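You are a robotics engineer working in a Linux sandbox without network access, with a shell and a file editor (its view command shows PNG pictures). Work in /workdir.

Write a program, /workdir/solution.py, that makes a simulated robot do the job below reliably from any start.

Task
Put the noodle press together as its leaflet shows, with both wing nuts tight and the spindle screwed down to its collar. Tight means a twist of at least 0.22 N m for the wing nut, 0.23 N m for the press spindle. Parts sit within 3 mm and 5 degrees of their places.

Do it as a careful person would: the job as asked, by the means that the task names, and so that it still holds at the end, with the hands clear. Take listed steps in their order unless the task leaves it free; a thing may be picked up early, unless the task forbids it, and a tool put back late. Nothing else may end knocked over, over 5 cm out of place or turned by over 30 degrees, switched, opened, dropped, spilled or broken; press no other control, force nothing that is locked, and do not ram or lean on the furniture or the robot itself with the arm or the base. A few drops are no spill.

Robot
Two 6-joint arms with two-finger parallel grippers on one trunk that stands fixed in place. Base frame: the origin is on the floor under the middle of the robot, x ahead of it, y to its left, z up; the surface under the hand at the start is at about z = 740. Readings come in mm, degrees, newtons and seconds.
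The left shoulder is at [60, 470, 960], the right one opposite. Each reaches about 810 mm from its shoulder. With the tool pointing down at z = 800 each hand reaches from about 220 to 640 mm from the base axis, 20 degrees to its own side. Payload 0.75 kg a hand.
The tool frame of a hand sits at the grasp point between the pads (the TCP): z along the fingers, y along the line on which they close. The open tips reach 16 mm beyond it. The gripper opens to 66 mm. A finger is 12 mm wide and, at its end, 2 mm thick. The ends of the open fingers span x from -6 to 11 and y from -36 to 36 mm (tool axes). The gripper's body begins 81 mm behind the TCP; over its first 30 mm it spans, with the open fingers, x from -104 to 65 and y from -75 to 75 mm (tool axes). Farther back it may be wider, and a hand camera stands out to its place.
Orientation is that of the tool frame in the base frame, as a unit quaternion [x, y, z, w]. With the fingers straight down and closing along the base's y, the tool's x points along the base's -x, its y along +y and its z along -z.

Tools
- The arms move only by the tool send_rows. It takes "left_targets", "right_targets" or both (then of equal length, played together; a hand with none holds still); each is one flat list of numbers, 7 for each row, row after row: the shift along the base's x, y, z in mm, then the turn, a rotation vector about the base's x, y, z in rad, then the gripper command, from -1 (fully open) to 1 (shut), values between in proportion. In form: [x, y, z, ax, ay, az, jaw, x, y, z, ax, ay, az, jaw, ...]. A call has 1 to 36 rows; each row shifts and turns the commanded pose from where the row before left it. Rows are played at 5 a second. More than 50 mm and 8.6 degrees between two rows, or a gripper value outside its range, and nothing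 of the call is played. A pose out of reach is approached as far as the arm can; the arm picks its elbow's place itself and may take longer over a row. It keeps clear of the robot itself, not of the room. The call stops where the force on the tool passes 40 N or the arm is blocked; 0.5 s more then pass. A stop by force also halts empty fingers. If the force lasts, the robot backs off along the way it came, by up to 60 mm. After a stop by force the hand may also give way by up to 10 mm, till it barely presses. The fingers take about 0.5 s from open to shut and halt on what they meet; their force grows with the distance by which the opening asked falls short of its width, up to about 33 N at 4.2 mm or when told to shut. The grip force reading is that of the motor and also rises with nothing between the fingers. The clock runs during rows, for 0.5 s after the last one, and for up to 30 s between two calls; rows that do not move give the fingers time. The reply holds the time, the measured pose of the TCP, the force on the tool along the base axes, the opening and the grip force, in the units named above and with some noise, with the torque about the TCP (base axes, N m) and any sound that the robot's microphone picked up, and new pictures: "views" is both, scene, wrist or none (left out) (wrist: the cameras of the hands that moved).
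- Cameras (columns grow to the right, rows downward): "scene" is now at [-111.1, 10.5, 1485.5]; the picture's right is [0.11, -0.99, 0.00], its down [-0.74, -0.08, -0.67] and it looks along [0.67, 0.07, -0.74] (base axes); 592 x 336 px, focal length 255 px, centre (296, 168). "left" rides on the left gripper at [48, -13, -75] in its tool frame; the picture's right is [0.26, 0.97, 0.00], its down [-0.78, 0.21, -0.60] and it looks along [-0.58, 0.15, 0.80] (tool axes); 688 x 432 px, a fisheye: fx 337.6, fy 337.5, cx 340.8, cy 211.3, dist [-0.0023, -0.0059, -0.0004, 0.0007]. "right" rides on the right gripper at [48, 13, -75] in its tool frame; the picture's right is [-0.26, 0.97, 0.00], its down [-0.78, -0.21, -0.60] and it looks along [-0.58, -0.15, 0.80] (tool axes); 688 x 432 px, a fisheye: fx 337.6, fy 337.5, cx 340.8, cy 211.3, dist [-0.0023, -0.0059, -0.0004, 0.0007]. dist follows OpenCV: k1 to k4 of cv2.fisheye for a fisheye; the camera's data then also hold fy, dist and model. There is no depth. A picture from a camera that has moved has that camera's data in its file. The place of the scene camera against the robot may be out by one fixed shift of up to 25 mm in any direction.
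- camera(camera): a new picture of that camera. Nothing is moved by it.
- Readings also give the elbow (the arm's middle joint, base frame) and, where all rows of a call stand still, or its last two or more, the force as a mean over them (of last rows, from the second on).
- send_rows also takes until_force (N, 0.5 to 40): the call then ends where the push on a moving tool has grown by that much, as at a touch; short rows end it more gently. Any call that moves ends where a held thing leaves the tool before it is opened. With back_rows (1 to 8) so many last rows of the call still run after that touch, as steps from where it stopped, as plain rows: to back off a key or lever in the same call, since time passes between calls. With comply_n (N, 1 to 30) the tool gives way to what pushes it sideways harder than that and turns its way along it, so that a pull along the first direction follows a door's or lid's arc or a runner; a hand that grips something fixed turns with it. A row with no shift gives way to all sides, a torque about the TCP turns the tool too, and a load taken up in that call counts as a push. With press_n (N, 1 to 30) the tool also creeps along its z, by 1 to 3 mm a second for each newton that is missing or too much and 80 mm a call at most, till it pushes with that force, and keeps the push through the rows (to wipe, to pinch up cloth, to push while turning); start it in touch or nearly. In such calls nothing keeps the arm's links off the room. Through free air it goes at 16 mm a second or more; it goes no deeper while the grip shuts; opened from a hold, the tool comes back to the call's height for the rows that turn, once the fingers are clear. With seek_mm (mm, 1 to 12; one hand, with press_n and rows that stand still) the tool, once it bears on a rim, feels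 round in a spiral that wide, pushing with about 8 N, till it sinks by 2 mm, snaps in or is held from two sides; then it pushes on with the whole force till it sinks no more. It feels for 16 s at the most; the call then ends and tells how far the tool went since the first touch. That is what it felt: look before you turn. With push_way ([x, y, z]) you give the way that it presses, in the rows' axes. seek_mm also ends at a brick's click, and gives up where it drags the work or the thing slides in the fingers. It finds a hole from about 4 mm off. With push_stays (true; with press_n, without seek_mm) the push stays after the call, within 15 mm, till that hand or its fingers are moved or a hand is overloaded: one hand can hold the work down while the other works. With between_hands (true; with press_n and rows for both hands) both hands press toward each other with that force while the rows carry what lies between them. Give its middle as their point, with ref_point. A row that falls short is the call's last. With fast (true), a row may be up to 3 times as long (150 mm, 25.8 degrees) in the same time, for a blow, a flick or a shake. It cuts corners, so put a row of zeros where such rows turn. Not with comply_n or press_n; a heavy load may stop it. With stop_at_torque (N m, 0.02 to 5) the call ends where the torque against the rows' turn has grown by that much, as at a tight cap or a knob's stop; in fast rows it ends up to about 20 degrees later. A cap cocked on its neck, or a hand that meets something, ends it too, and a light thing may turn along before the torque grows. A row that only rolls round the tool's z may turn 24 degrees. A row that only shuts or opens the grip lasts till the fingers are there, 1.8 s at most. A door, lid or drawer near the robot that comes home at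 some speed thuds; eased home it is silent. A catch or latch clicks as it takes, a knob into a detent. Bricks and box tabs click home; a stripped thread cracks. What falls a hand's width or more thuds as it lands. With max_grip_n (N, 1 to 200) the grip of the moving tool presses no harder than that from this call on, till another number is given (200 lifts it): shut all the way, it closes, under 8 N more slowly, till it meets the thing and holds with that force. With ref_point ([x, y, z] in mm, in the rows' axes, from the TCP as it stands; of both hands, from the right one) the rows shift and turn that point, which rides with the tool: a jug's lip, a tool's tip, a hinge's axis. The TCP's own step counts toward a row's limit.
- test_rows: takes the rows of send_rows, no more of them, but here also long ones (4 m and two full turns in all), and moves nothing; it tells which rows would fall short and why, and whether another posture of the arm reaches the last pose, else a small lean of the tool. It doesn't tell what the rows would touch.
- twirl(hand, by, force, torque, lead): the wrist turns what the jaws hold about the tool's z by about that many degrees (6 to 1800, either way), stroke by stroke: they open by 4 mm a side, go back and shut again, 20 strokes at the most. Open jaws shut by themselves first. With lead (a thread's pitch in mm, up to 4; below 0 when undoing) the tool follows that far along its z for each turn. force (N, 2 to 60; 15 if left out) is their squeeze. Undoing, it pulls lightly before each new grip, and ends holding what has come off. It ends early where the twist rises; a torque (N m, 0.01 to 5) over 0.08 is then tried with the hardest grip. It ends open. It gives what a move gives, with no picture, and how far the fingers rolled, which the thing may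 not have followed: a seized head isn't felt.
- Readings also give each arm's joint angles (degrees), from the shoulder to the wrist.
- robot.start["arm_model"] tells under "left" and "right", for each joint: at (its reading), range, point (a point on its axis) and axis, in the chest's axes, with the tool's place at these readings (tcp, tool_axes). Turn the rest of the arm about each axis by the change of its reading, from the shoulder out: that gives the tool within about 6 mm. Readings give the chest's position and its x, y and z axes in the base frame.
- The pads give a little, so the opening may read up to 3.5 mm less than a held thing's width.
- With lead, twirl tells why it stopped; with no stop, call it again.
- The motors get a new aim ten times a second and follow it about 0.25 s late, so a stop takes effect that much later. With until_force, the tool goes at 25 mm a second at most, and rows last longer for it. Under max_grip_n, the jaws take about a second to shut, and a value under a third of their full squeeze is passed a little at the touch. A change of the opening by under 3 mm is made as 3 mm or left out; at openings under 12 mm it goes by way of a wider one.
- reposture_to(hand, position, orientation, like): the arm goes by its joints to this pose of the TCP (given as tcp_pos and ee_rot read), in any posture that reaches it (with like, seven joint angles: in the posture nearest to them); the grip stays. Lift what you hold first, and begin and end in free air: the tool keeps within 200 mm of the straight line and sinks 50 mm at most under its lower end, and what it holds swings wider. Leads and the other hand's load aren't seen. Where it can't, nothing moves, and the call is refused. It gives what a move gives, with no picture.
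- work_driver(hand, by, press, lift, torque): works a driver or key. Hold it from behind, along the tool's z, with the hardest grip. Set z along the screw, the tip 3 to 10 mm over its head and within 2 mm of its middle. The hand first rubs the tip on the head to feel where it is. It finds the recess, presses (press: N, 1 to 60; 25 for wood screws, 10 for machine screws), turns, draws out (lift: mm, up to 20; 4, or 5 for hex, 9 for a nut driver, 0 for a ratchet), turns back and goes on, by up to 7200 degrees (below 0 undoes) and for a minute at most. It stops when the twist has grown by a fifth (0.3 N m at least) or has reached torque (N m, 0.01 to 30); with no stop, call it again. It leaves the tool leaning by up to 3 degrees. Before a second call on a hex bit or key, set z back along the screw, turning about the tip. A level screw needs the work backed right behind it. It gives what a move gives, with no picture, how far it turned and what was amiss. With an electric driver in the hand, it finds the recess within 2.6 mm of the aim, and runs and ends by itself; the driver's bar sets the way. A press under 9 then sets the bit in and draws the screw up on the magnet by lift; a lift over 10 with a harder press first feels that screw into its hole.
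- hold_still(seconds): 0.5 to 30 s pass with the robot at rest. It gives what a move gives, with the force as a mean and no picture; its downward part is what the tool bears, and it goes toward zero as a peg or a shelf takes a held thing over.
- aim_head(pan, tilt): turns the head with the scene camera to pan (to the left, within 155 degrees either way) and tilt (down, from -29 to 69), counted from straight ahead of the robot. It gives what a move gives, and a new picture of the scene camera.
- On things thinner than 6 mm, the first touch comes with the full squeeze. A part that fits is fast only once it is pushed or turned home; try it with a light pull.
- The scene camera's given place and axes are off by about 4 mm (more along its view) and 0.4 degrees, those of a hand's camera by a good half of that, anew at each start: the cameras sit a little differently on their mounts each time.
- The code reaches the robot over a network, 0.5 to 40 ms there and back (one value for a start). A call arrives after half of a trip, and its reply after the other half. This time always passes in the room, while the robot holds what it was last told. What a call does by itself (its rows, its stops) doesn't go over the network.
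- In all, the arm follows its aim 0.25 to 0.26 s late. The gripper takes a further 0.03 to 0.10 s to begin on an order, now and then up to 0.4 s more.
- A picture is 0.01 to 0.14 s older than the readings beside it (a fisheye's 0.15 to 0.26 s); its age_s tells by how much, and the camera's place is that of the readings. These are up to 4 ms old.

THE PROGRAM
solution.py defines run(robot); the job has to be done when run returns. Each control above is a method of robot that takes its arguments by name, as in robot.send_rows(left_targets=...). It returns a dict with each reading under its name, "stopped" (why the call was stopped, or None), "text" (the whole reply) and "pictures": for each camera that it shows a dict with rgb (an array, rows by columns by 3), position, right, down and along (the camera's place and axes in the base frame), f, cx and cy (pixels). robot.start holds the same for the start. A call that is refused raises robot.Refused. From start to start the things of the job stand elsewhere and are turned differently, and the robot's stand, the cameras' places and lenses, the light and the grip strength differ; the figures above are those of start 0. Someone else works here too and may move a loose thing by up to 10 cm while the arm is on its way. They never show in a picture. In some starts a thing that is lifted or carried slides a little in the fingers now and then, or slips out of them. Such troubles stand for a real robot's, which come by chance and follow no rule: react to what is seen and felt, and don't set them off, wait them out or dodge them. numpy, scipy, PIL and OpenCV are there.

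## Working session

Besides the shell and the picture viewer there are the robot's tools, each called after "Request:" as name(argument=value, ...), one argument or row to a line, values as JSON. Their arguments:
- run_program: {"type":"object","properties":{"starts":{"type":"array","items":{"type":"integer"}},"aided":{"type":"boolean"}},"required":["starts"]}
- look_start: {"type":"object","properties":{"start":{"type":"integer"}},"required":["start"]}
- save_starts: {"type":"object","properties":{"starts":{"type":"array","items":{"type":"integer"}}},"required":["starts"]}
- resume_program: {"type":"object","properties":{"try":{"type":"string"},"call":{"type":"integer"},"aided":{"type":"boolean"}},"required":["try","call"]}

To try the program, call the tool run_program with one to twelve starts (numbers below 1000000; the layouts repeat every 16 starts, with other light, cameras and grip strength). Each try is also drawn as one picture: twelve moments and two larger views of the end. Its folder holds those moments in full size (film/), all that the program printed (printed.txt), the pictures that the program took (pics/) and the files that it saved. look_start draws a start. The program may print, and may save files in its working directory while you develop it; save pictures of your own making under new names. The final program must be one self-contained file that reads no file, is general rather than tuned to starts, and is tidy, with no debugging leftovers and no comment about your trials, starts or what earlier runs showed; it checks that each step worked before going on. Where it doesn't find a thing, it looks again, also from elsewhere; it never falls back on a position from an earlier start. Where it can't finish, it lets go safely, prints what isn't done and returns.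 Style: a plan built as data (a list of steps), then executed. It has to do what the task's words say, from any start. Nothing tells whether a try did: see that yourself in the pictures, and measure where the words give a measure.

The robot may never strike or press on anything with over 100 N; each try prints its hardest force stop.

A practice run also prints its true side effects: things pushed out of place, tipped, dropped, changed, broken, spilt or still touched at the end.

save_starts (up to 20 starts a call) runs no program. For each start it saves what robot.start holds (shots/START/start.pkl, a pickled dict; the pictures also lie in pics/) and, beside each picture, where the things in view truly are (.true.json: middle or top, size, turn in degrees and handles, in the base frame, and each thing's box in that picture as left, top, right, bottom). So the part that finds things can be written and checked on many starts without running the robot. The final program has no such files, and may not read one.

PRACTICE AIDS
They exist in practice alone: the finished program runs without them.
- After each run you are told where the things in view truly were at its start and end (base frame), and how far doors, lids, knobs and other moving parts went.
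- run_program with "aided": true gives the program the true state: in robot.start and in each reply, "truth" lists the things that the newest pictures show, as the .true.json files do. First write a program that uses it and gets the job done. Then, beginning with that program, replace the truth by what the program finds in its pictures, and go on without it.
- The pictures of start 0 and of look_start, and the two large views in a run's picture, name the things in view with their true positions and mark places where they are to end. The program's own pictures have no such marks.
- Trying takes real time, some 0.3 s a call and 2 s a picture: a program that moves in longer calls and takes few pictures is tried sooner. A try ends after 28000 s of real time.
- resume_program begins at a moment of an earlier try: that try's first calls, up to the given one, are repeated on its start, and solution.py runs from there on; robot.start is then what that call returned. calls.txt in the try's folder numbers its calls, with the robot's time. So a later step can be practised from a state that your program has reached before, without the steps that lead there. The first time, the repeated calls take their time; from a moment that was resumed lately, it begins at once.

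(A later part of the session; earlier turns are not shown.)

```bash
cd /workdir && cat src/d_vision.py src/e_arm.py src/f_belief.py src/g_room.py
```

```text
# -------------------------------------------------------------------- vision
def ramp(x, low, high):
    return np.clip((x - low) / (high - low), 0, 1)


def sample(image, uv):
    """The image's values at an array of (column, row) places."""
    flat = np.ascontiguousarray(uv.reshape(-1, uv.shape[-2], 2), np.float32)
    values = cv2.remap(image, flat, None, cv2.INTER_LINEAR, borderMode=cv2.BORDER_REPLICATE)
    return values.reshape(uv.shape[:-1] + image.shape[2:])


def edge_field(rgb):
    """Edge strength (0 to 1) times the cosine and sine of twice the edge's angle."""
    gx, gy = (cv2.Sobel(rgb, cv2.CV_32F, *order, scale=1 / 8) for order in ((1, 0), (0, 1)))
    xx, yy, xy = (gx * gx).mean(2), (gy * gy).mean(2), (gx * gy).mean(2)
    field = cv2.GaussianBlur(np.dstack([xx - yy, 2 * xy]), (0, 0), 0.8)
    return field / (cv2.GaussianBlur(xx + yy, (0, 0), 0.8)[..., None] + 25)


class View:
    """A picture, its lens, and the pose of its camera."""

    def __init__(self, picture):
        self.rgb = cv2.GaussianBlur(np.asarray(picture["rgb"], np.float32), (0, 0), 0.6)
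        self.size = np.array(self.rgb.shape[1::-1])
        self.focal = np.array([picture["f"], picture.get("fy", picture["f"])], float)
        self.middle = np.array([picture["cx"], picture["cy"]], float)
        self.dist = picture["dist"] if picture.get("model") == "fisheye" else None
        axes = np.array([picture["right"], picture["down"], picture["along"]]).T
        self.pose = pose(picture["position"], Rotation.from_matrix(axes).as_matrix())
        self.blockers = []  # (shape, pose, margin) of robot parts in the picture
        self._cache = {}

    def _bend(self, theta):
        t = theta * theta
        return 1 + t * (self.dist[0] + t * (self.dist[1] + t * (self.dist[2] + t * self.dist[3])))

    def project(self, points):
        p = (points - self.pose[:3, 3]) @ self.pose[:3, :3]
        if self.dist is None:
            return p[..., :2] / np.maximum(p[..., 2:], 1e-3) * self.focal + self.middle
        r = np.hypot(p[..., 0], p[..., 1]) + 1e-9
        theta = np.arctan2(r, p[..., 2])
        return p[..., :2] * (theta * self._bend(np.minimum(theta, 1.4)) / r)[..., None] * self.focal + self.middle

    def rays(self, uv):
        xy = (uv - self.middle) / self.focal
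        if self.dist is None:
            return unit(np.c_[xy, np.ones(len(xy))]) @ self.pose[:3, :3].T
        theta = bent = np.linalg.norm(xy, axis=1)
        for _ in range(3):
            theta = bent / self._bend(theta)
        return np.c_[unit(xy) * np.sin(theta)[:, None], np.cos(theta)] @ self.pose[:3, :3].T

    def inside(self, uv, border=4):
        ok = np.all((uv > border) & (uv < self.size - 1 - border), -1)
        return ok if self.dist is None else ok & (np.linalg.norm(uv - self.middle, axis=-1) < 1.02 * self.focal[0] - border)

    def likeness(self):
        """For each pixel and each colour of the kit, how well they agree (0 to 1)."""
        if "likeness" not in self._cache:
            coarse = self.rgb[::4, ::4].reshape(-1, 3)
            level = coarse.mean(1)
            plain = coarse[(level > 60) & (level < 225) & (np.ptp(coarse, axis=1) < 0.25 * level)]
            cast = np.median(plain / plain.mean(1, keepdims=True), 0) if len(plain) > 200 else np.ones(3)
            r, g, b = cv2.split(cv2.GaussianBlur(self.rgb, (0, 0), 0.7) / cast.astype(np.float32))
            level = np.maximum(r, g) + 20
            red = ramp((r - np.maximum(g, b)) / level, 0.15, 0.3) * ramp((g - b) / (np.abs(r - b) + 1), 0.45, 0.3)
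            yellow = ramp((np.minimum(r, g) - b) / level, 0.12, 0.25) * (1 - red)
            grey = 1 - np.maximum(red, yellow)
            black = ramp(np.maximum(r, g), 110, 55)
            white = grey * ramp(np.minimum(r, b), 70, 150)
            self._cache["likeness"] = np.dstack([np.ones_like(r), grey, red, yellow, black, white]).astype(np.float32)
        return self._cache["likeness"]

    def patches(self, colour, blur):
        """How much of a colour there is round each pixel."""
        if (colour, blur) not in self._cache:
            self._cache[colour, blur] = cv2.GaussianBlur(self.likeness()[..., colour], (0, 0), blur)
        return self._cache[colour, blur]

    def fields(self, blur):
        """Blurred maps for the coarse search: edge direction, and the slopes of redness and yellowness."""
        if blur not in self._cache:
            if "edges" not in self._cache:
                self._cache["edges"] = edge_field(self.rgb)
            edges = cv2.GaussianBlur(self._cache["edges"], (0, 0), blur) * np.float32(0.7 * np.hypot(blur, 1.5))
            edges /= np.maximum(np.linalg.norm(edges, axis=2, keepdims=True), 1)
            maps = [edges]
            for colour in (RED, YELLOW):
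                soft = cv2.GaussianBlur(self.likeness()[..., colour], (0, 0), blur) * np.float32(2.5 * blur / 8)
                maps.append(np.dstack([cv2.Sobel(soft, cv2.CV_32F, 1, 0), cv2.Sobel(soft, cv2.CV_32F, 0, 1)]))
            self._cache[blur] = maps
        return self._cache[blur]

    def cast(self, bodies, rays):
        """Distance to, and colour of, the first of the (shape, pose) bodies along each ray."""
        depth, colour = np.full(len(rays), np.inf), np.zeros(len(rays), int)
        for shape, T, *margin in bodies:
            t, c = shape.cast(apply(inv(T), self.pose[:3, 3]), rays @ T[:3, :3], *margin)
            colour, depth = np.where(t < depth, c, colour), np.minimum(t, depth)
        return depth, colour


class Edges:
    """The edges of some bodies that a view should show."""

    def __init__(self, view, bodies, others=(), step=3.0):
        self.view = view
        eye = view.pose[:3, 3]
        rows = []
        for k, (shape, T) in enumerate(bodies):
            s = shape.edges_from(apply(inv(T), eye))
            rows.append(np.c_[apply(T, s[:, :3]), s[:, 3:6] @ T[:3, :3].T, s[:, [6, 14, 15]], np.full(len(s), k)])
        s = np.vstack(rows)
        uv = view.project(s[:, :3])
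        along = (view.project(s[:, :3] + 0.1 * s[:, 3:6]) - uv) * 10
        pixels = np.minimum(np.linalg.norm(along, axis=1) * s[:, 6], step) * view.inside(uv)
        keep = np.flatnonzero(np.diff(np.floor(np.cumsum(pixels) / step + 1e-6), prepend=0) > 0)
        s, uv, normal = s[keep], uv[keep], unit(along[keep])[:, ::-1] * (1, -1)
        solid = [*bodies, *others]
        depth = np.linalg.norm(s[:, :3] - eye, axis=1)
        seen = view.cast(solid + view.blockers, unit(s[:, :3] - eye))[0] > depth - 0.3
        s, self.uv, self.normal = s[seen], uv[seen], normal[seen]
        self.points, self.weight, self.tag, self.body = s[:, :3], s[:, 7], s[:, 8].astype(int), s[:, 9].astype(int)
        beside = np.vstack([self.uv - 2 * self.normal, self.uv + 2 * self.normal])
        self.sides = view.cast(solid, view.rays(beside))[1].reshape(2, -1)

    def __len__(self):
        return len(self.points)

    def motion(self, frame):
        """Pixels that each sample moves for a small twist of the bodies in that frame (n x 2 x 6)."""
        axes = frame[:3, :3].T
        moves = [np.broadcast_to(a, self.points.shape) for a in axes]
        moves += [np.cross(a, self.points - frame[:3, 3]) for a in axes]
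        steps = np.array([0.01] * 3 + [1e-4] * 3)[:, None, None]
        return ((self.view.project(self.points + np.array(moves) * steps) - self.uv) / steps).transpose(1, 2, 0)

    def coarse_scores(self, shifts, blur):
        """How well the edges match for each of many sets of pixel shifts (m x n x 2)."""
        edges, *slopes = self.view.fields(blur)
        uv = self.uv + shifts
        nx, ny = self.normal.T
        score = np.sum(sample(edges, uv) * np.c_[nx * nx - ny * ny, 2 * nx * ny].astype(np.float32), 2) @ self.weight
        for colour, slope in zip((RED, YELLOW), slopes):
            rise = (self.sides[1] == colour) * 1.0 - (self.sides[0] == colour)
            k = np.flatnonzero(rise)
            if len(k):
                score += 1.5 * np.sum(sample(slope, uv[:, k]) * self.normal[k], 2) @ (rise * self.weight)[k]
        return score

    def match(self, reach):
        """For each sample, the offset along its normal to the likeliest edge, and that edge's quality (0 to 1)."""
        n = int(np.ceil(reach)) + 3
        offsets = np.arange(-n, n + 1)
        line = self.uv[:, None] + offsets[None, :, None] * self.normal[:, None]
        sideways = self.normal[:, None, ::-1] * (1.5, -1.5)
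        left, middle, right = (sample(self.view.rgb, line + k * sideways) for k in (-1, 0, 1))
        colours = (left + middle + right) / 3
        across = np.sqrt(np.mean(np.gradient(colours, axis=1) ** 2, 2))
        along = np.sqrt(np.mean((right - left) ** 2, 2)) / 3
        quality = across ** 2 / (across ** 2 + 12 + 3 * along ** 2)
        rows, columns = np.arange(len(self))[:, None], np.arange(len(offsets))
        pixel = np.clip(np.rint(line), 0, self.view.size - 1).astype(int)
        likeness = self.view.likeness()[pixel[..., 1], pixel[..., 0]]
        for side, shift in ((0, -2), (1, 2)):
            there, mine, other = np.clip(columns + shift, 0, 2 * n), self.sides[side][:, None], self.sides[1 - side][:, None]
            agrees = likeness[rows, there, mine]
            outline = (mine != other) & ((other == RED) | (other == YELLOW))
            quality *= (0.25 + 0.75 * agrees) * (1 - 0.6 * outline * likeness[rows, there, other])
        peak = np.zeros(across.shape, bool)
        peak[:, 1:-1] = (across[:, 1:-1] >= across[:, :-2]) & (across[:, 1:-1] > across[:, 2:])
        best = np.argmax(quality * peak * across ** 0.15 * np.exp(-0.5 * (offsets / reach) ** 2), 1).clip(1, 2 * n - 1)
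        rows = rows[:, 0]
        a, b, c = across[rows, best - 1], across[rows, best], across[rows, best + 1]
        offset = offsets[best] + np.clip(0.5 * (a - c) / np.minimum(a - 2 * b + c, -1e-6), -0.5, 0.5)
        return offset, (quality * peak)[rows, best]


class Fit:
    """Bodies, moved together so that their edges lie on those of one or more views.

    The motion is twist(spread @ z) in the given frame, with z standard normal beforehand.
    """
    PIXEL_NOISE = 1.5  # well over a sample's own scatter: neighbours share their errors

    def __init__(self, views, bodies, frame, spread, others=(), z=None):
        self.views, self.bodies, self.frame, self.spread, self.others = views, bodies, frame, spread, others
        self.z = np.zeros(spread.shape[1]) if z is None else z
        self.information = np.zeros((len(self.z),) * 2)
        self.support = self.expected = 0.0
        self.hits = np.zeros((0, 4))

    @property
    def motion(self):
        return self.frame @ twist(self.spread @ self.z) @ inv(self.frame)

    @property
    def pose(self):
        return self.motion @ self.bodies[0][1]

    @property
    def share(self):
        """The share of the expected edges that were found."""
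        return self.support / (self.expected + 5)

    def edges(self, step=3.0):
        motion = self.motion
        bodies = [(shape, motion @ T) for shape, T in self.bodies]
        found = [Edges(view, bodies, self.others, step) for view in self.views]
        frame = pose(apply(motion, self.frame[:3, 3]), self.frame[:3, :3])
        return [(e, e.motion(frame) @ self.spread) for e in found if len(e)]

    def refine(self, reaches=(4, 2.5, 1.5)):
        for reach in reaches:
            found = self.edges()
            if not found:
                break
            slope = np.vstack([np.einsum("nk,nkj->nj", e.normal, J) for e, J in found])
            offset, quality = np.hstack([e.match(reach) for e, _ in found])
            weight, body, tag = np.hstack([(e.weight, e.body, e.tag) for e, _ in found])
            change = np.zeros(len(self.z))
            for scale in reach * np.array([1, 0.7, 0.5, 0.4, 0.4]):
                miss = offset - slope @ change
                w = weight * quality / (1 + (miss / scale) ** 2) ** 2 / self.PIXEL_NOISE ** 2
                self.information = slope.T @ (w[:, None] * slope)
                change = np.linalg.solve(self.information + np.eye(len(change)), slope.T @ (w * offset) - self.z)
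            self.z = self.z + change
            good = quality * np.exp(-0.5 * (offset - slope @ change) ** 2)
            self.hits = np.c_[good, weight, body, tag]
            self.support, self.expected = good @ weight, weight.sum()
        return self

    def search(self, tries=3):
        """Looks over the whole spread, coarse to fine, and refines the best few places."""
        found = self.edges()
        if not found:
            return self
        count = sum(len(e) for e, _ in found)
        found = self.edges(3.0 * max(1, count / 220)) or found
        slope = np.vstack([np.einsum("nk,nkj->nj", e.normal, J) for e, J in found])
        metric = slope.T @ slope / len(slope)
        pixels = np.sqrt(np.trace(metric))
        if pixels < 2:
            return self.refine()
        blurs = [b for b in (8, 4, 2) if b <= max(2, pixels / 2.5)]
        random = np.random.default_rng(0)

        def scores(dz, blur):
            total = sum(e.coarse_scores(np.tensordot(dz, J, (1, 2)), blur) for e, J in found)
            return total / len(slope) - 0.004 * np.sum((self.z + dz) ** 2, 1)

        def distinct(dz, score, apart, most):
            chosen = []
            for _ in range(most):
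                chosen.append(dz[np.argmax(score)])
                gap = dz - chosen[-1]
                score = np.where(np.sum(gap @ metric * gap, 1) < apart ** 2, -np.inf, score)
                if not np.isfinite(score.max()):
                    break
            return chosen

        dz = 1.3 * random.standard_normal((2000, len(self.z)))
        dz[0] = 0
        seeds = distinct(dz, scores(dz, blurs[0]), 1.2 * blurs[0], tries + 3)
        for blur in blurs:
            local = np.linalg.cholesky(np.linalg.inv(np.eye(len(self.z)) + 2 * metric / blur ** 2))
            best = []
            for seed in seeds:
                for width in (1.2, 0.6):
                    dz = seed + width * random.standard_normal((120, len(self.z))) @ local.T
                    score = scores(dz, blur)
                    seed = dz[np.argsort(score)[-8:]].mean(0)
                best.append((seed, score.max()))
            seeds = distinct(np.array([b[0] for b in best]), np.array([b[1] for b in best]), blur, len(best))
        fits = [Fit(self.views, self.bodies, self.frame, self.spread, self.others, self.z + seed).refine()
                for seed in seeds[:tries]]
        return max(fits, key=lambda f: f.support - 0.3 * f.expected - 0.5 * f.z @ f.z)

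    def covariance(self):
        """Of the twist in the frame."""
        return self.spread @ np.linalg.inv(self.information + np.eye(len(self.z))) @ self.spread.T


def spread_of(mm, degrees):
    """A spread with these standard deviations along and about the three axes."""
    sizes = np.r_[np.broadcast_to(mm, 3), np.radians(np.broadcast_to(degrees, 3))]
    return np.diag(sizes)[:, sizes > 0]


# ---------------------------------------------------------------- kinematics
HANDS = ("left", "right")
UPPER_ARM, FOREARM, TOOL = np.array([59.5, 0, 300.0]), 300.0, 199.8
JOINT_LOW = np.radians([-175, -104, 2, -175, -105, -175])
JOINT_HIGH = np.radians([175, 70, 178, 175, 126, 175])


def shoulder(hand):
    return np.array([60, 470 if hand == "left" else -470, 960.0])


def turns(axis, angles):
    """Rotation matrices about a base axis (1 for y, 2 for z)."""
    i, j = (axis + 1) % 3, (axis + 2) % 3
    R = np.zeros(np.shape(angles) + (3, 3))
    R[..., axis, axis] = 1
    R[..., i, i] = R[..., j, j] = np.cos(angles)
    R[..., j, i] = np.sin(angles)
    R[..., i, j] = -R[..., j, i]
    return R


def links(hand, q):
    """Poses of the forearm (at the elbow) and of the tool, for joints q (... x 6, rad, base frame's sense)."""
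    q = np.asarray(q)
    upper = turns(2, q[..., 0]) @ turns(1, q[..., 1])
    fore = upper @ turns(1, q[..., 2]) @ turns(2, q[..., 3])
    forearm, tool = np.zeros((2,) + q.shape[:-1] + (4, 4))
    forearm[..., :3, :3], forearm[..., :3, 3] = fore, shoulder(hand) + upper @ UPPER_ARM
    tool[..., :3, :3] = fore @ turns(1, q[..., 4]) @ turns(2, q[..., 5])
    tool[..., :3, 3] = forearm[..., :3, 3] + FOREARM * fore[..., 2] + TOOL * tool[..., :3, 2]
    forearm[..., 3, 3] = tool[..., 3, 3] = 1
    return forearm, tool


def forward(hand, q):
    return links(hand, q)[1]


def inverse(hand, T):
    """Joints for tool poses T, with the wrist bent forward. Out of reach, the elbow comes out straight."""
    w = T[..., :3, 3] - TOOL * T[..., :3, 2] - shoulder(hand)
    out, up = np.hypot(w[..., 0], w[..., 1]), w[..., 2]
    length, crank = np.linalg.norm(UPPER_ARM), np.arctan2(UPPER_ARM[0], UPPER_ARM[2])
    bend = np.arccos(np.clip((out ** 2 + up ** 2 - length ** 2 - FOREARM ** 2) / (2 * length * FOREARM), -1, 1))
    q0 = np.arctan2(w[..., 1], w[..., 0])
    q1 = np.arctan2(out, up) - np.arctan2(FOREARM * np.sin(bend), length + FOREARM * np.cos(bend)) - crank
    q2 = bend + crank
    R = np.swapaxes(turns(2, q0) @ turns(1, q1 + q2), -1, -2) @ T[..., :3, :3]
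    return np.stack([q0, q1, q2, np.arctan2(R[..., 1, 2], R[..., 0, 2]), np.arccos(np.clip(R[..., 2, 2], -1, 1)),
                     np.arctan2(R[..., 2, 1], -R[..., 2, 0])], -1)


def difference(A, B):
    """The shift and turn, in base axes, from pose B to pose A."""
    return np.r_[A[:3, 3] - B[:3, 3], rotvec(A[:3, :3] @ B[:3, :3].T)]


def jacobian(hand, q):
    moved = forward(hand, q + 1e-4 * np.eye(6))
    here = forward(hand, q)
    return np.array([difference(T, here) for T in moved]).T / 1e-4


def read_joints(hand, reply):
    """The joint readings, made finer by the reading of the tool's pose."""
    q = np.radians(np.array(reply[hand + "_joint angles"])[[0, 1, 3, 4, 5, 6]])
    q *= [1, 1, 1, 1, 1, 1] if hand == "right" else [-1, 1, 1, -1, 1, -1]
    read = pose(reply[hand + "_tcp_pos"], Rotation.from_quat(reply[hand + "_ee_rot"]).as_matrix())
    weight = np.r_[[1 / 0.1] * 3, [1 / 0.0007] * 3]
    J = weight[:, None] * jacobian(hand, q)
    return q + np.linalg.solve(J.T @ J + np.eye(6) / 0.0005 ** 2, J.T @ (weight * difference(read, forward(hand, q))))


# --------------------------------------------------------------- calibration
class Belief:
    """A Kalman filter over all that the readings get wrong, and over where the things are.

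    For each arm: joint offsets, where its shoulder is, how its camera sits, and the play at the tool.
    For each thing: its pose on its carrier, which is a hand, another thing, or None for the bench.
    """
    PLAY = np.r_[[0.8] * 3, np.radians([0.25] * 3)]

    def __init__(self):
        self.at, self.x, self.P = {}, np.zeros(0), np.zeros((0, 0))
        self.anchors = {}  # name: (carrier, pivot, pose)
        for hand in HANDS:
            self.reset(hand, "joints", np.diag(np.radians([2.0] * 6)))
            self.reset(hand, "shoulder", spread_of(8, 0.4))
            self.reset(hand, "mount", spread_of((1.4, 1.4, 2.7), 0.25))
            self.reset(hand, "play", np.diag(self.PLAY))
        self.reset("scene", "mount", spread_of(12, 0.4))

    def reset(self, owner, what, spread):
        if (owner, what) not in self.at:
            self.at[owner, what] = slice(len(self.x), len(self.x) + 6)
            self.x, self.P = np.pad(self.x, (0, 6)), np.pad(self.P, (0, 6))
        at = self.at[owner, what]
        self.x[at] = self.P[at, :] = self.P[:, at] = 0
        self.loosen(owner, what, spread)

    def loosen(self, owner, what, spread):
        at = self.at[owner, what]
        self.P[at, at] += spread @ spread.T + 1e-12 * np.eye(6)

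    def part(self, owner, what, x=None):
        return (self.x if x is None else x)[self.at[owner, what]]

    def stand(self, hand, x=None):
        """The motion from an arm's own base frame to the world."""
        return pose(shoulder(hand)) @ twist(self.part(hand, "shoulder", x)) @ pose(-shoulder(hand))

    def links(self, hand, q, x=None):
        forearm, tool = links(hand, q + self.part(hand, "joints", x))
        stand = self.stand(hand, x)
        return stand @ forearm, stand @ tool @ twist(self.part(hand, "play", x))

    def tool(self, hand, q, x=None):
        return self.links(hand, q, x)[1]

    def joints(self, hand, T):
        """The joint readings at which the tool is truly at T."""
        own = inv(self.stand(hand)) @ T @ inv(twist(self.part(hand, "play")))
        return inverse(hand, own) - self.part(hand, "joints")

    def put(self, name, carrier, T, spread, pivot=None):
        """A thing is at T on a carrier. The spread is in the carrier's axes, about the pivot or the thing's middle."""
        self.anchors[name] = carrier, apply(T, shape_of(name).centre) if pivot is None else pivot, T
        self.reset(name, "pose", spread)

    def carrier(self, name):
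        return self.anchors[name][0]

    def local(self, name, x=None):
        """A thing's pose on its carrier."""
        _, pivot, T = self.anchors[name]
        return pose(pivot) @ twist(self.part(name, "pose", x)) @ pose(-pivot) @ T

    def moved(self, hand, radians):
        """The play changes as the arm moves."""
        at, kept = self.at[hand, "play"], np.exp(-0.02 - radians / 0.4)
        self.x[at] *= kept
        self.P[at, :] *= kept
        self.P[:, at] *= kept
        self.loosen(hand, "play", np.diag(self.PLAY * np.sqrt(1 - kept ** 2)))

    def slopes(self, function):
        """How the pose function(x) twists, in its own frame, with each number of the state."""
        here, steps = function(self.x), 1e-5 * np.eye(len(self.x))
        H = np.zeros((6, len(self.x)))
        for at in self.at.values():
            if np.any(function(self.x + steps[at].sum(0)) != here):
                H[:, at] = np.array([untwist(inv(here) @ function(self.x + step)) for step in steps[at]]).T / 1e-5
        return H

    def doubt(self, function):
        H = self.slopes(function)
        return H @ self.P @ H.T

    def observe(self, function, measure):
        """Takes in a camera's measurement of the pose function(x) of a frame, as seen from that camera.

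        measure(spread) gives a Fit in that frame, or None. Apparent size tells little about depth.
        """
        H = self.slopes(function)
        depth = np.r_[0.008 * inv(function(self.x))[:3, 3], 0, 0, 0]
        prior = H @ self.P @ H.T + np.diag(np.r_[[0.12] * 3, np.radians([0.08] * 3)] ** 2) + np.outer(depth, depth)
        fit = measure(np.linalg.cholesky(prior))
        if fit is not None:
            gain = self.P @ H.T @ np.linalg.inv(prior)
            self.x = self.x + gain @ fit.spread @ fit.z
            self.P = self.P - gain @ (prior - fit.covariance()) @ gain.T
            self.P = (self.P + self.P.T) / 2
        return fit


# ---------------------------------------------------------------- collisions
ROOMY = 15.0  # clearances are only told up to this


class Cloud:
    """Points on a moving thing, each with the margin that it should keep, sorted into small groups."""

    def __init__(self, points, margins):
        groups = [np.c_[points, np.broadcast_to(margins, len(points))]]
        while len(groups[0]) > 24:
            groups = [half for g in groups for half in np.array_split(g[np.argsort(g[:, np.ptp(g[:, :3], axis=0).argmax()])], 2)]
        self.groups = np.array([np.resize(g, (len(groups[0]), 4)) for g in groups])
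        self.centres = self.groups[..., :3].mean(1)
        self.radii = (np.linalg.norm(self.groups[..., :3] - self.centres[:, None], axis=2) + self.groups[..., 3]).max(1)
        self.centre = self.centres.mean(0)
        self.radius = (np.linalg.norm(self.centres - self.centre, axis=1) + self.radii).max()

    def clearance(self, poses, bodies):
        """For each of many poses, the least room left between the points and the (shape, pose) bodies."""
        least = np.full(len(poses), ROOMY)
        middles = poses[:, :3, :3] @ self.centre + poses[:, :3, 3]
        for shape, T in bodies:
            near = np.flatnonzero((shape.distance(apply(inv(T), middles)) < self.radius + ROOMY) & (least > -ROOMY))
            if not len(near):
                continue
            local = inv(T) @ poses[near]
            turn, shift = np.swapaxes(local[:, :3, :3], 1, 2), local[:, None, :3, 3]
            bound = shape.distance((self.centres @ turn + shift).reshape(-1, 3)).reshape(len(near), -1) - self.radii
            m, k = np.nonzero(bound < least[near, None])
            if len(m):
                points = self.groups[k, :, :3] @ turn[m] + shift[m]
                gaps = shape.distance(points.reshape(-1, 3)).reshape(len(m), -1) - self.groups[k, :, 3]
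                np.minimum.at(least, near[m], gaps.min(1))
        return least


def finger_cloud(shape):
    fine, coarse = shape.surface(3.0), shape.surface(6.0)
    points = np.vstack([fine[fine[:, 2] > -12], coarse[coarse[:, 2] <= -12]])
    return Cloud(points, 1.0 + 0.05 * (16 - points[:, 2]))


FINGER_CLOUDS = {side: finger_cloud(shape) for side, shape in FINGERS.items()}
PALM_CLOUD = Cloud(PALM.surface(6.0), 2.0)
FOREARM_CLOUD = Cloud(np.linspace(0, FOREARM, 16)[:, None] * Z, 45.0)
PART_CLOUDS = {kind: Cloud(shape.surface(7.0), 2.0) for kind, shape in KIT.items() if kind not in ("board", "base", "stand")}


def hand_bodies(tool, opening):
    return [(PALM, tool)] + [(FINGERS[side], tool @ pose(side * opening / 2 * Y)) for side in (1, -1)]


def hand_clearance(forearms, tools, opening, bodies):
    """The room that the fingers have, and the room that the rest of the arm has."""
    apart = np.zeros_like(tools)
    apart[:, :3, 3] = tools[:, :3, 1] * np.reshape(opening, (-1, 1)) / 2
    gaps = [FINGER_CLOUDS[side].clearance(tools + side * apart, bodies) for side in (1, -1)]
    return np.array([np.minimum(*gaps), np.minimum(PALM_CLOUD.clearance(tools, bodies), FOREARM_CLOUD.clearance(forearms, bodies))])


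def strain(q):
    """How awkward postures are: 0 at ease, infinite where they mustn't be used."""
    degrees = np.degrees(q)
    block_inward = np.maximum(np.cos(q[..., 5]) * -1, 0)
    room = np.stack([(degrees[..., 2] - 29) / 20, (degrees[..., 4] - 14) / 20, (120 - 22 * block_inward - degrees[..., 4]) / 12,
                     (np.degrees(np.minimum(q - JOINT_LOW, JOINT_HIGH - q)) / [20, 6, 20, 20, 20, 20]).min(-1) - 0.15], -1)
    return np.where(room.min(-1) < 0, np.inf, np.sum(np.maximum(1 - room, 0) ** 2, -1))


LEVERS = np.array([500, 500, 400, 150, 200, 80.0])  # about how many mm a joint moves the hand for each radian


def stretch(a, b, step=10.0):
    """Postures on the straight way from a to b in joint space."""
    return np.linspace(a, b, 2 + int(np.linalg.norm((b - a) * LEVERS) / step))


def find_way(start, goal, free):
    """Postures to pass on the way from start to goal, or None. free(postures) tells which are allowed."""
    if free(stretch(start, goal)).all():
        return [start, goal]
    random = np.random.default_rng(0)
    trees = [[(start, None)], [(goal, None)]]

    def grow(tree, target):
        k = np.argmin(np.linalg.norm((np.array([node[0] for node in tree]) - target) * LEVERS, axis=1))
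        way = stretch(tree[k][0], target)
        ok = free(way)
        last = len(way) - 1 if ok.all() else np.argmin(ok) - 2
        if last > 0:
            tree.append((way[last], k))
        return tree[-1][0] if last > 0 else None, ok.all()

    def branch(tree):
        way, k = [], len(tree) - 1
        while k is not None:
            way.append(tree[k][0])
            k = tree[k][1]
        return way

    for turn in range(400):
        raised = np.radians([0, -12, 0, 0, 0, 0])
        target = start + random.random() * (goal - start) + raised + random.normal(size=6) * (60 + turn) / LEVERS
        reached, _ = grow(trees[turn % 2], target)
        if reached is not None and grow(trees[1 - turn % 2], reached)[1]:
            way = branch(trees[0])[::-1] + branch(trees[1])[1:]
            short = [way[0]]
            while len(way) > 1:
                k = next(k for k in range(len(way) - 1, 0, -1) if k == 1 or free(stretch(way[0], way[k])).all())
                way = way[k:]
                short.append(way[0])
            return short
    return None
```

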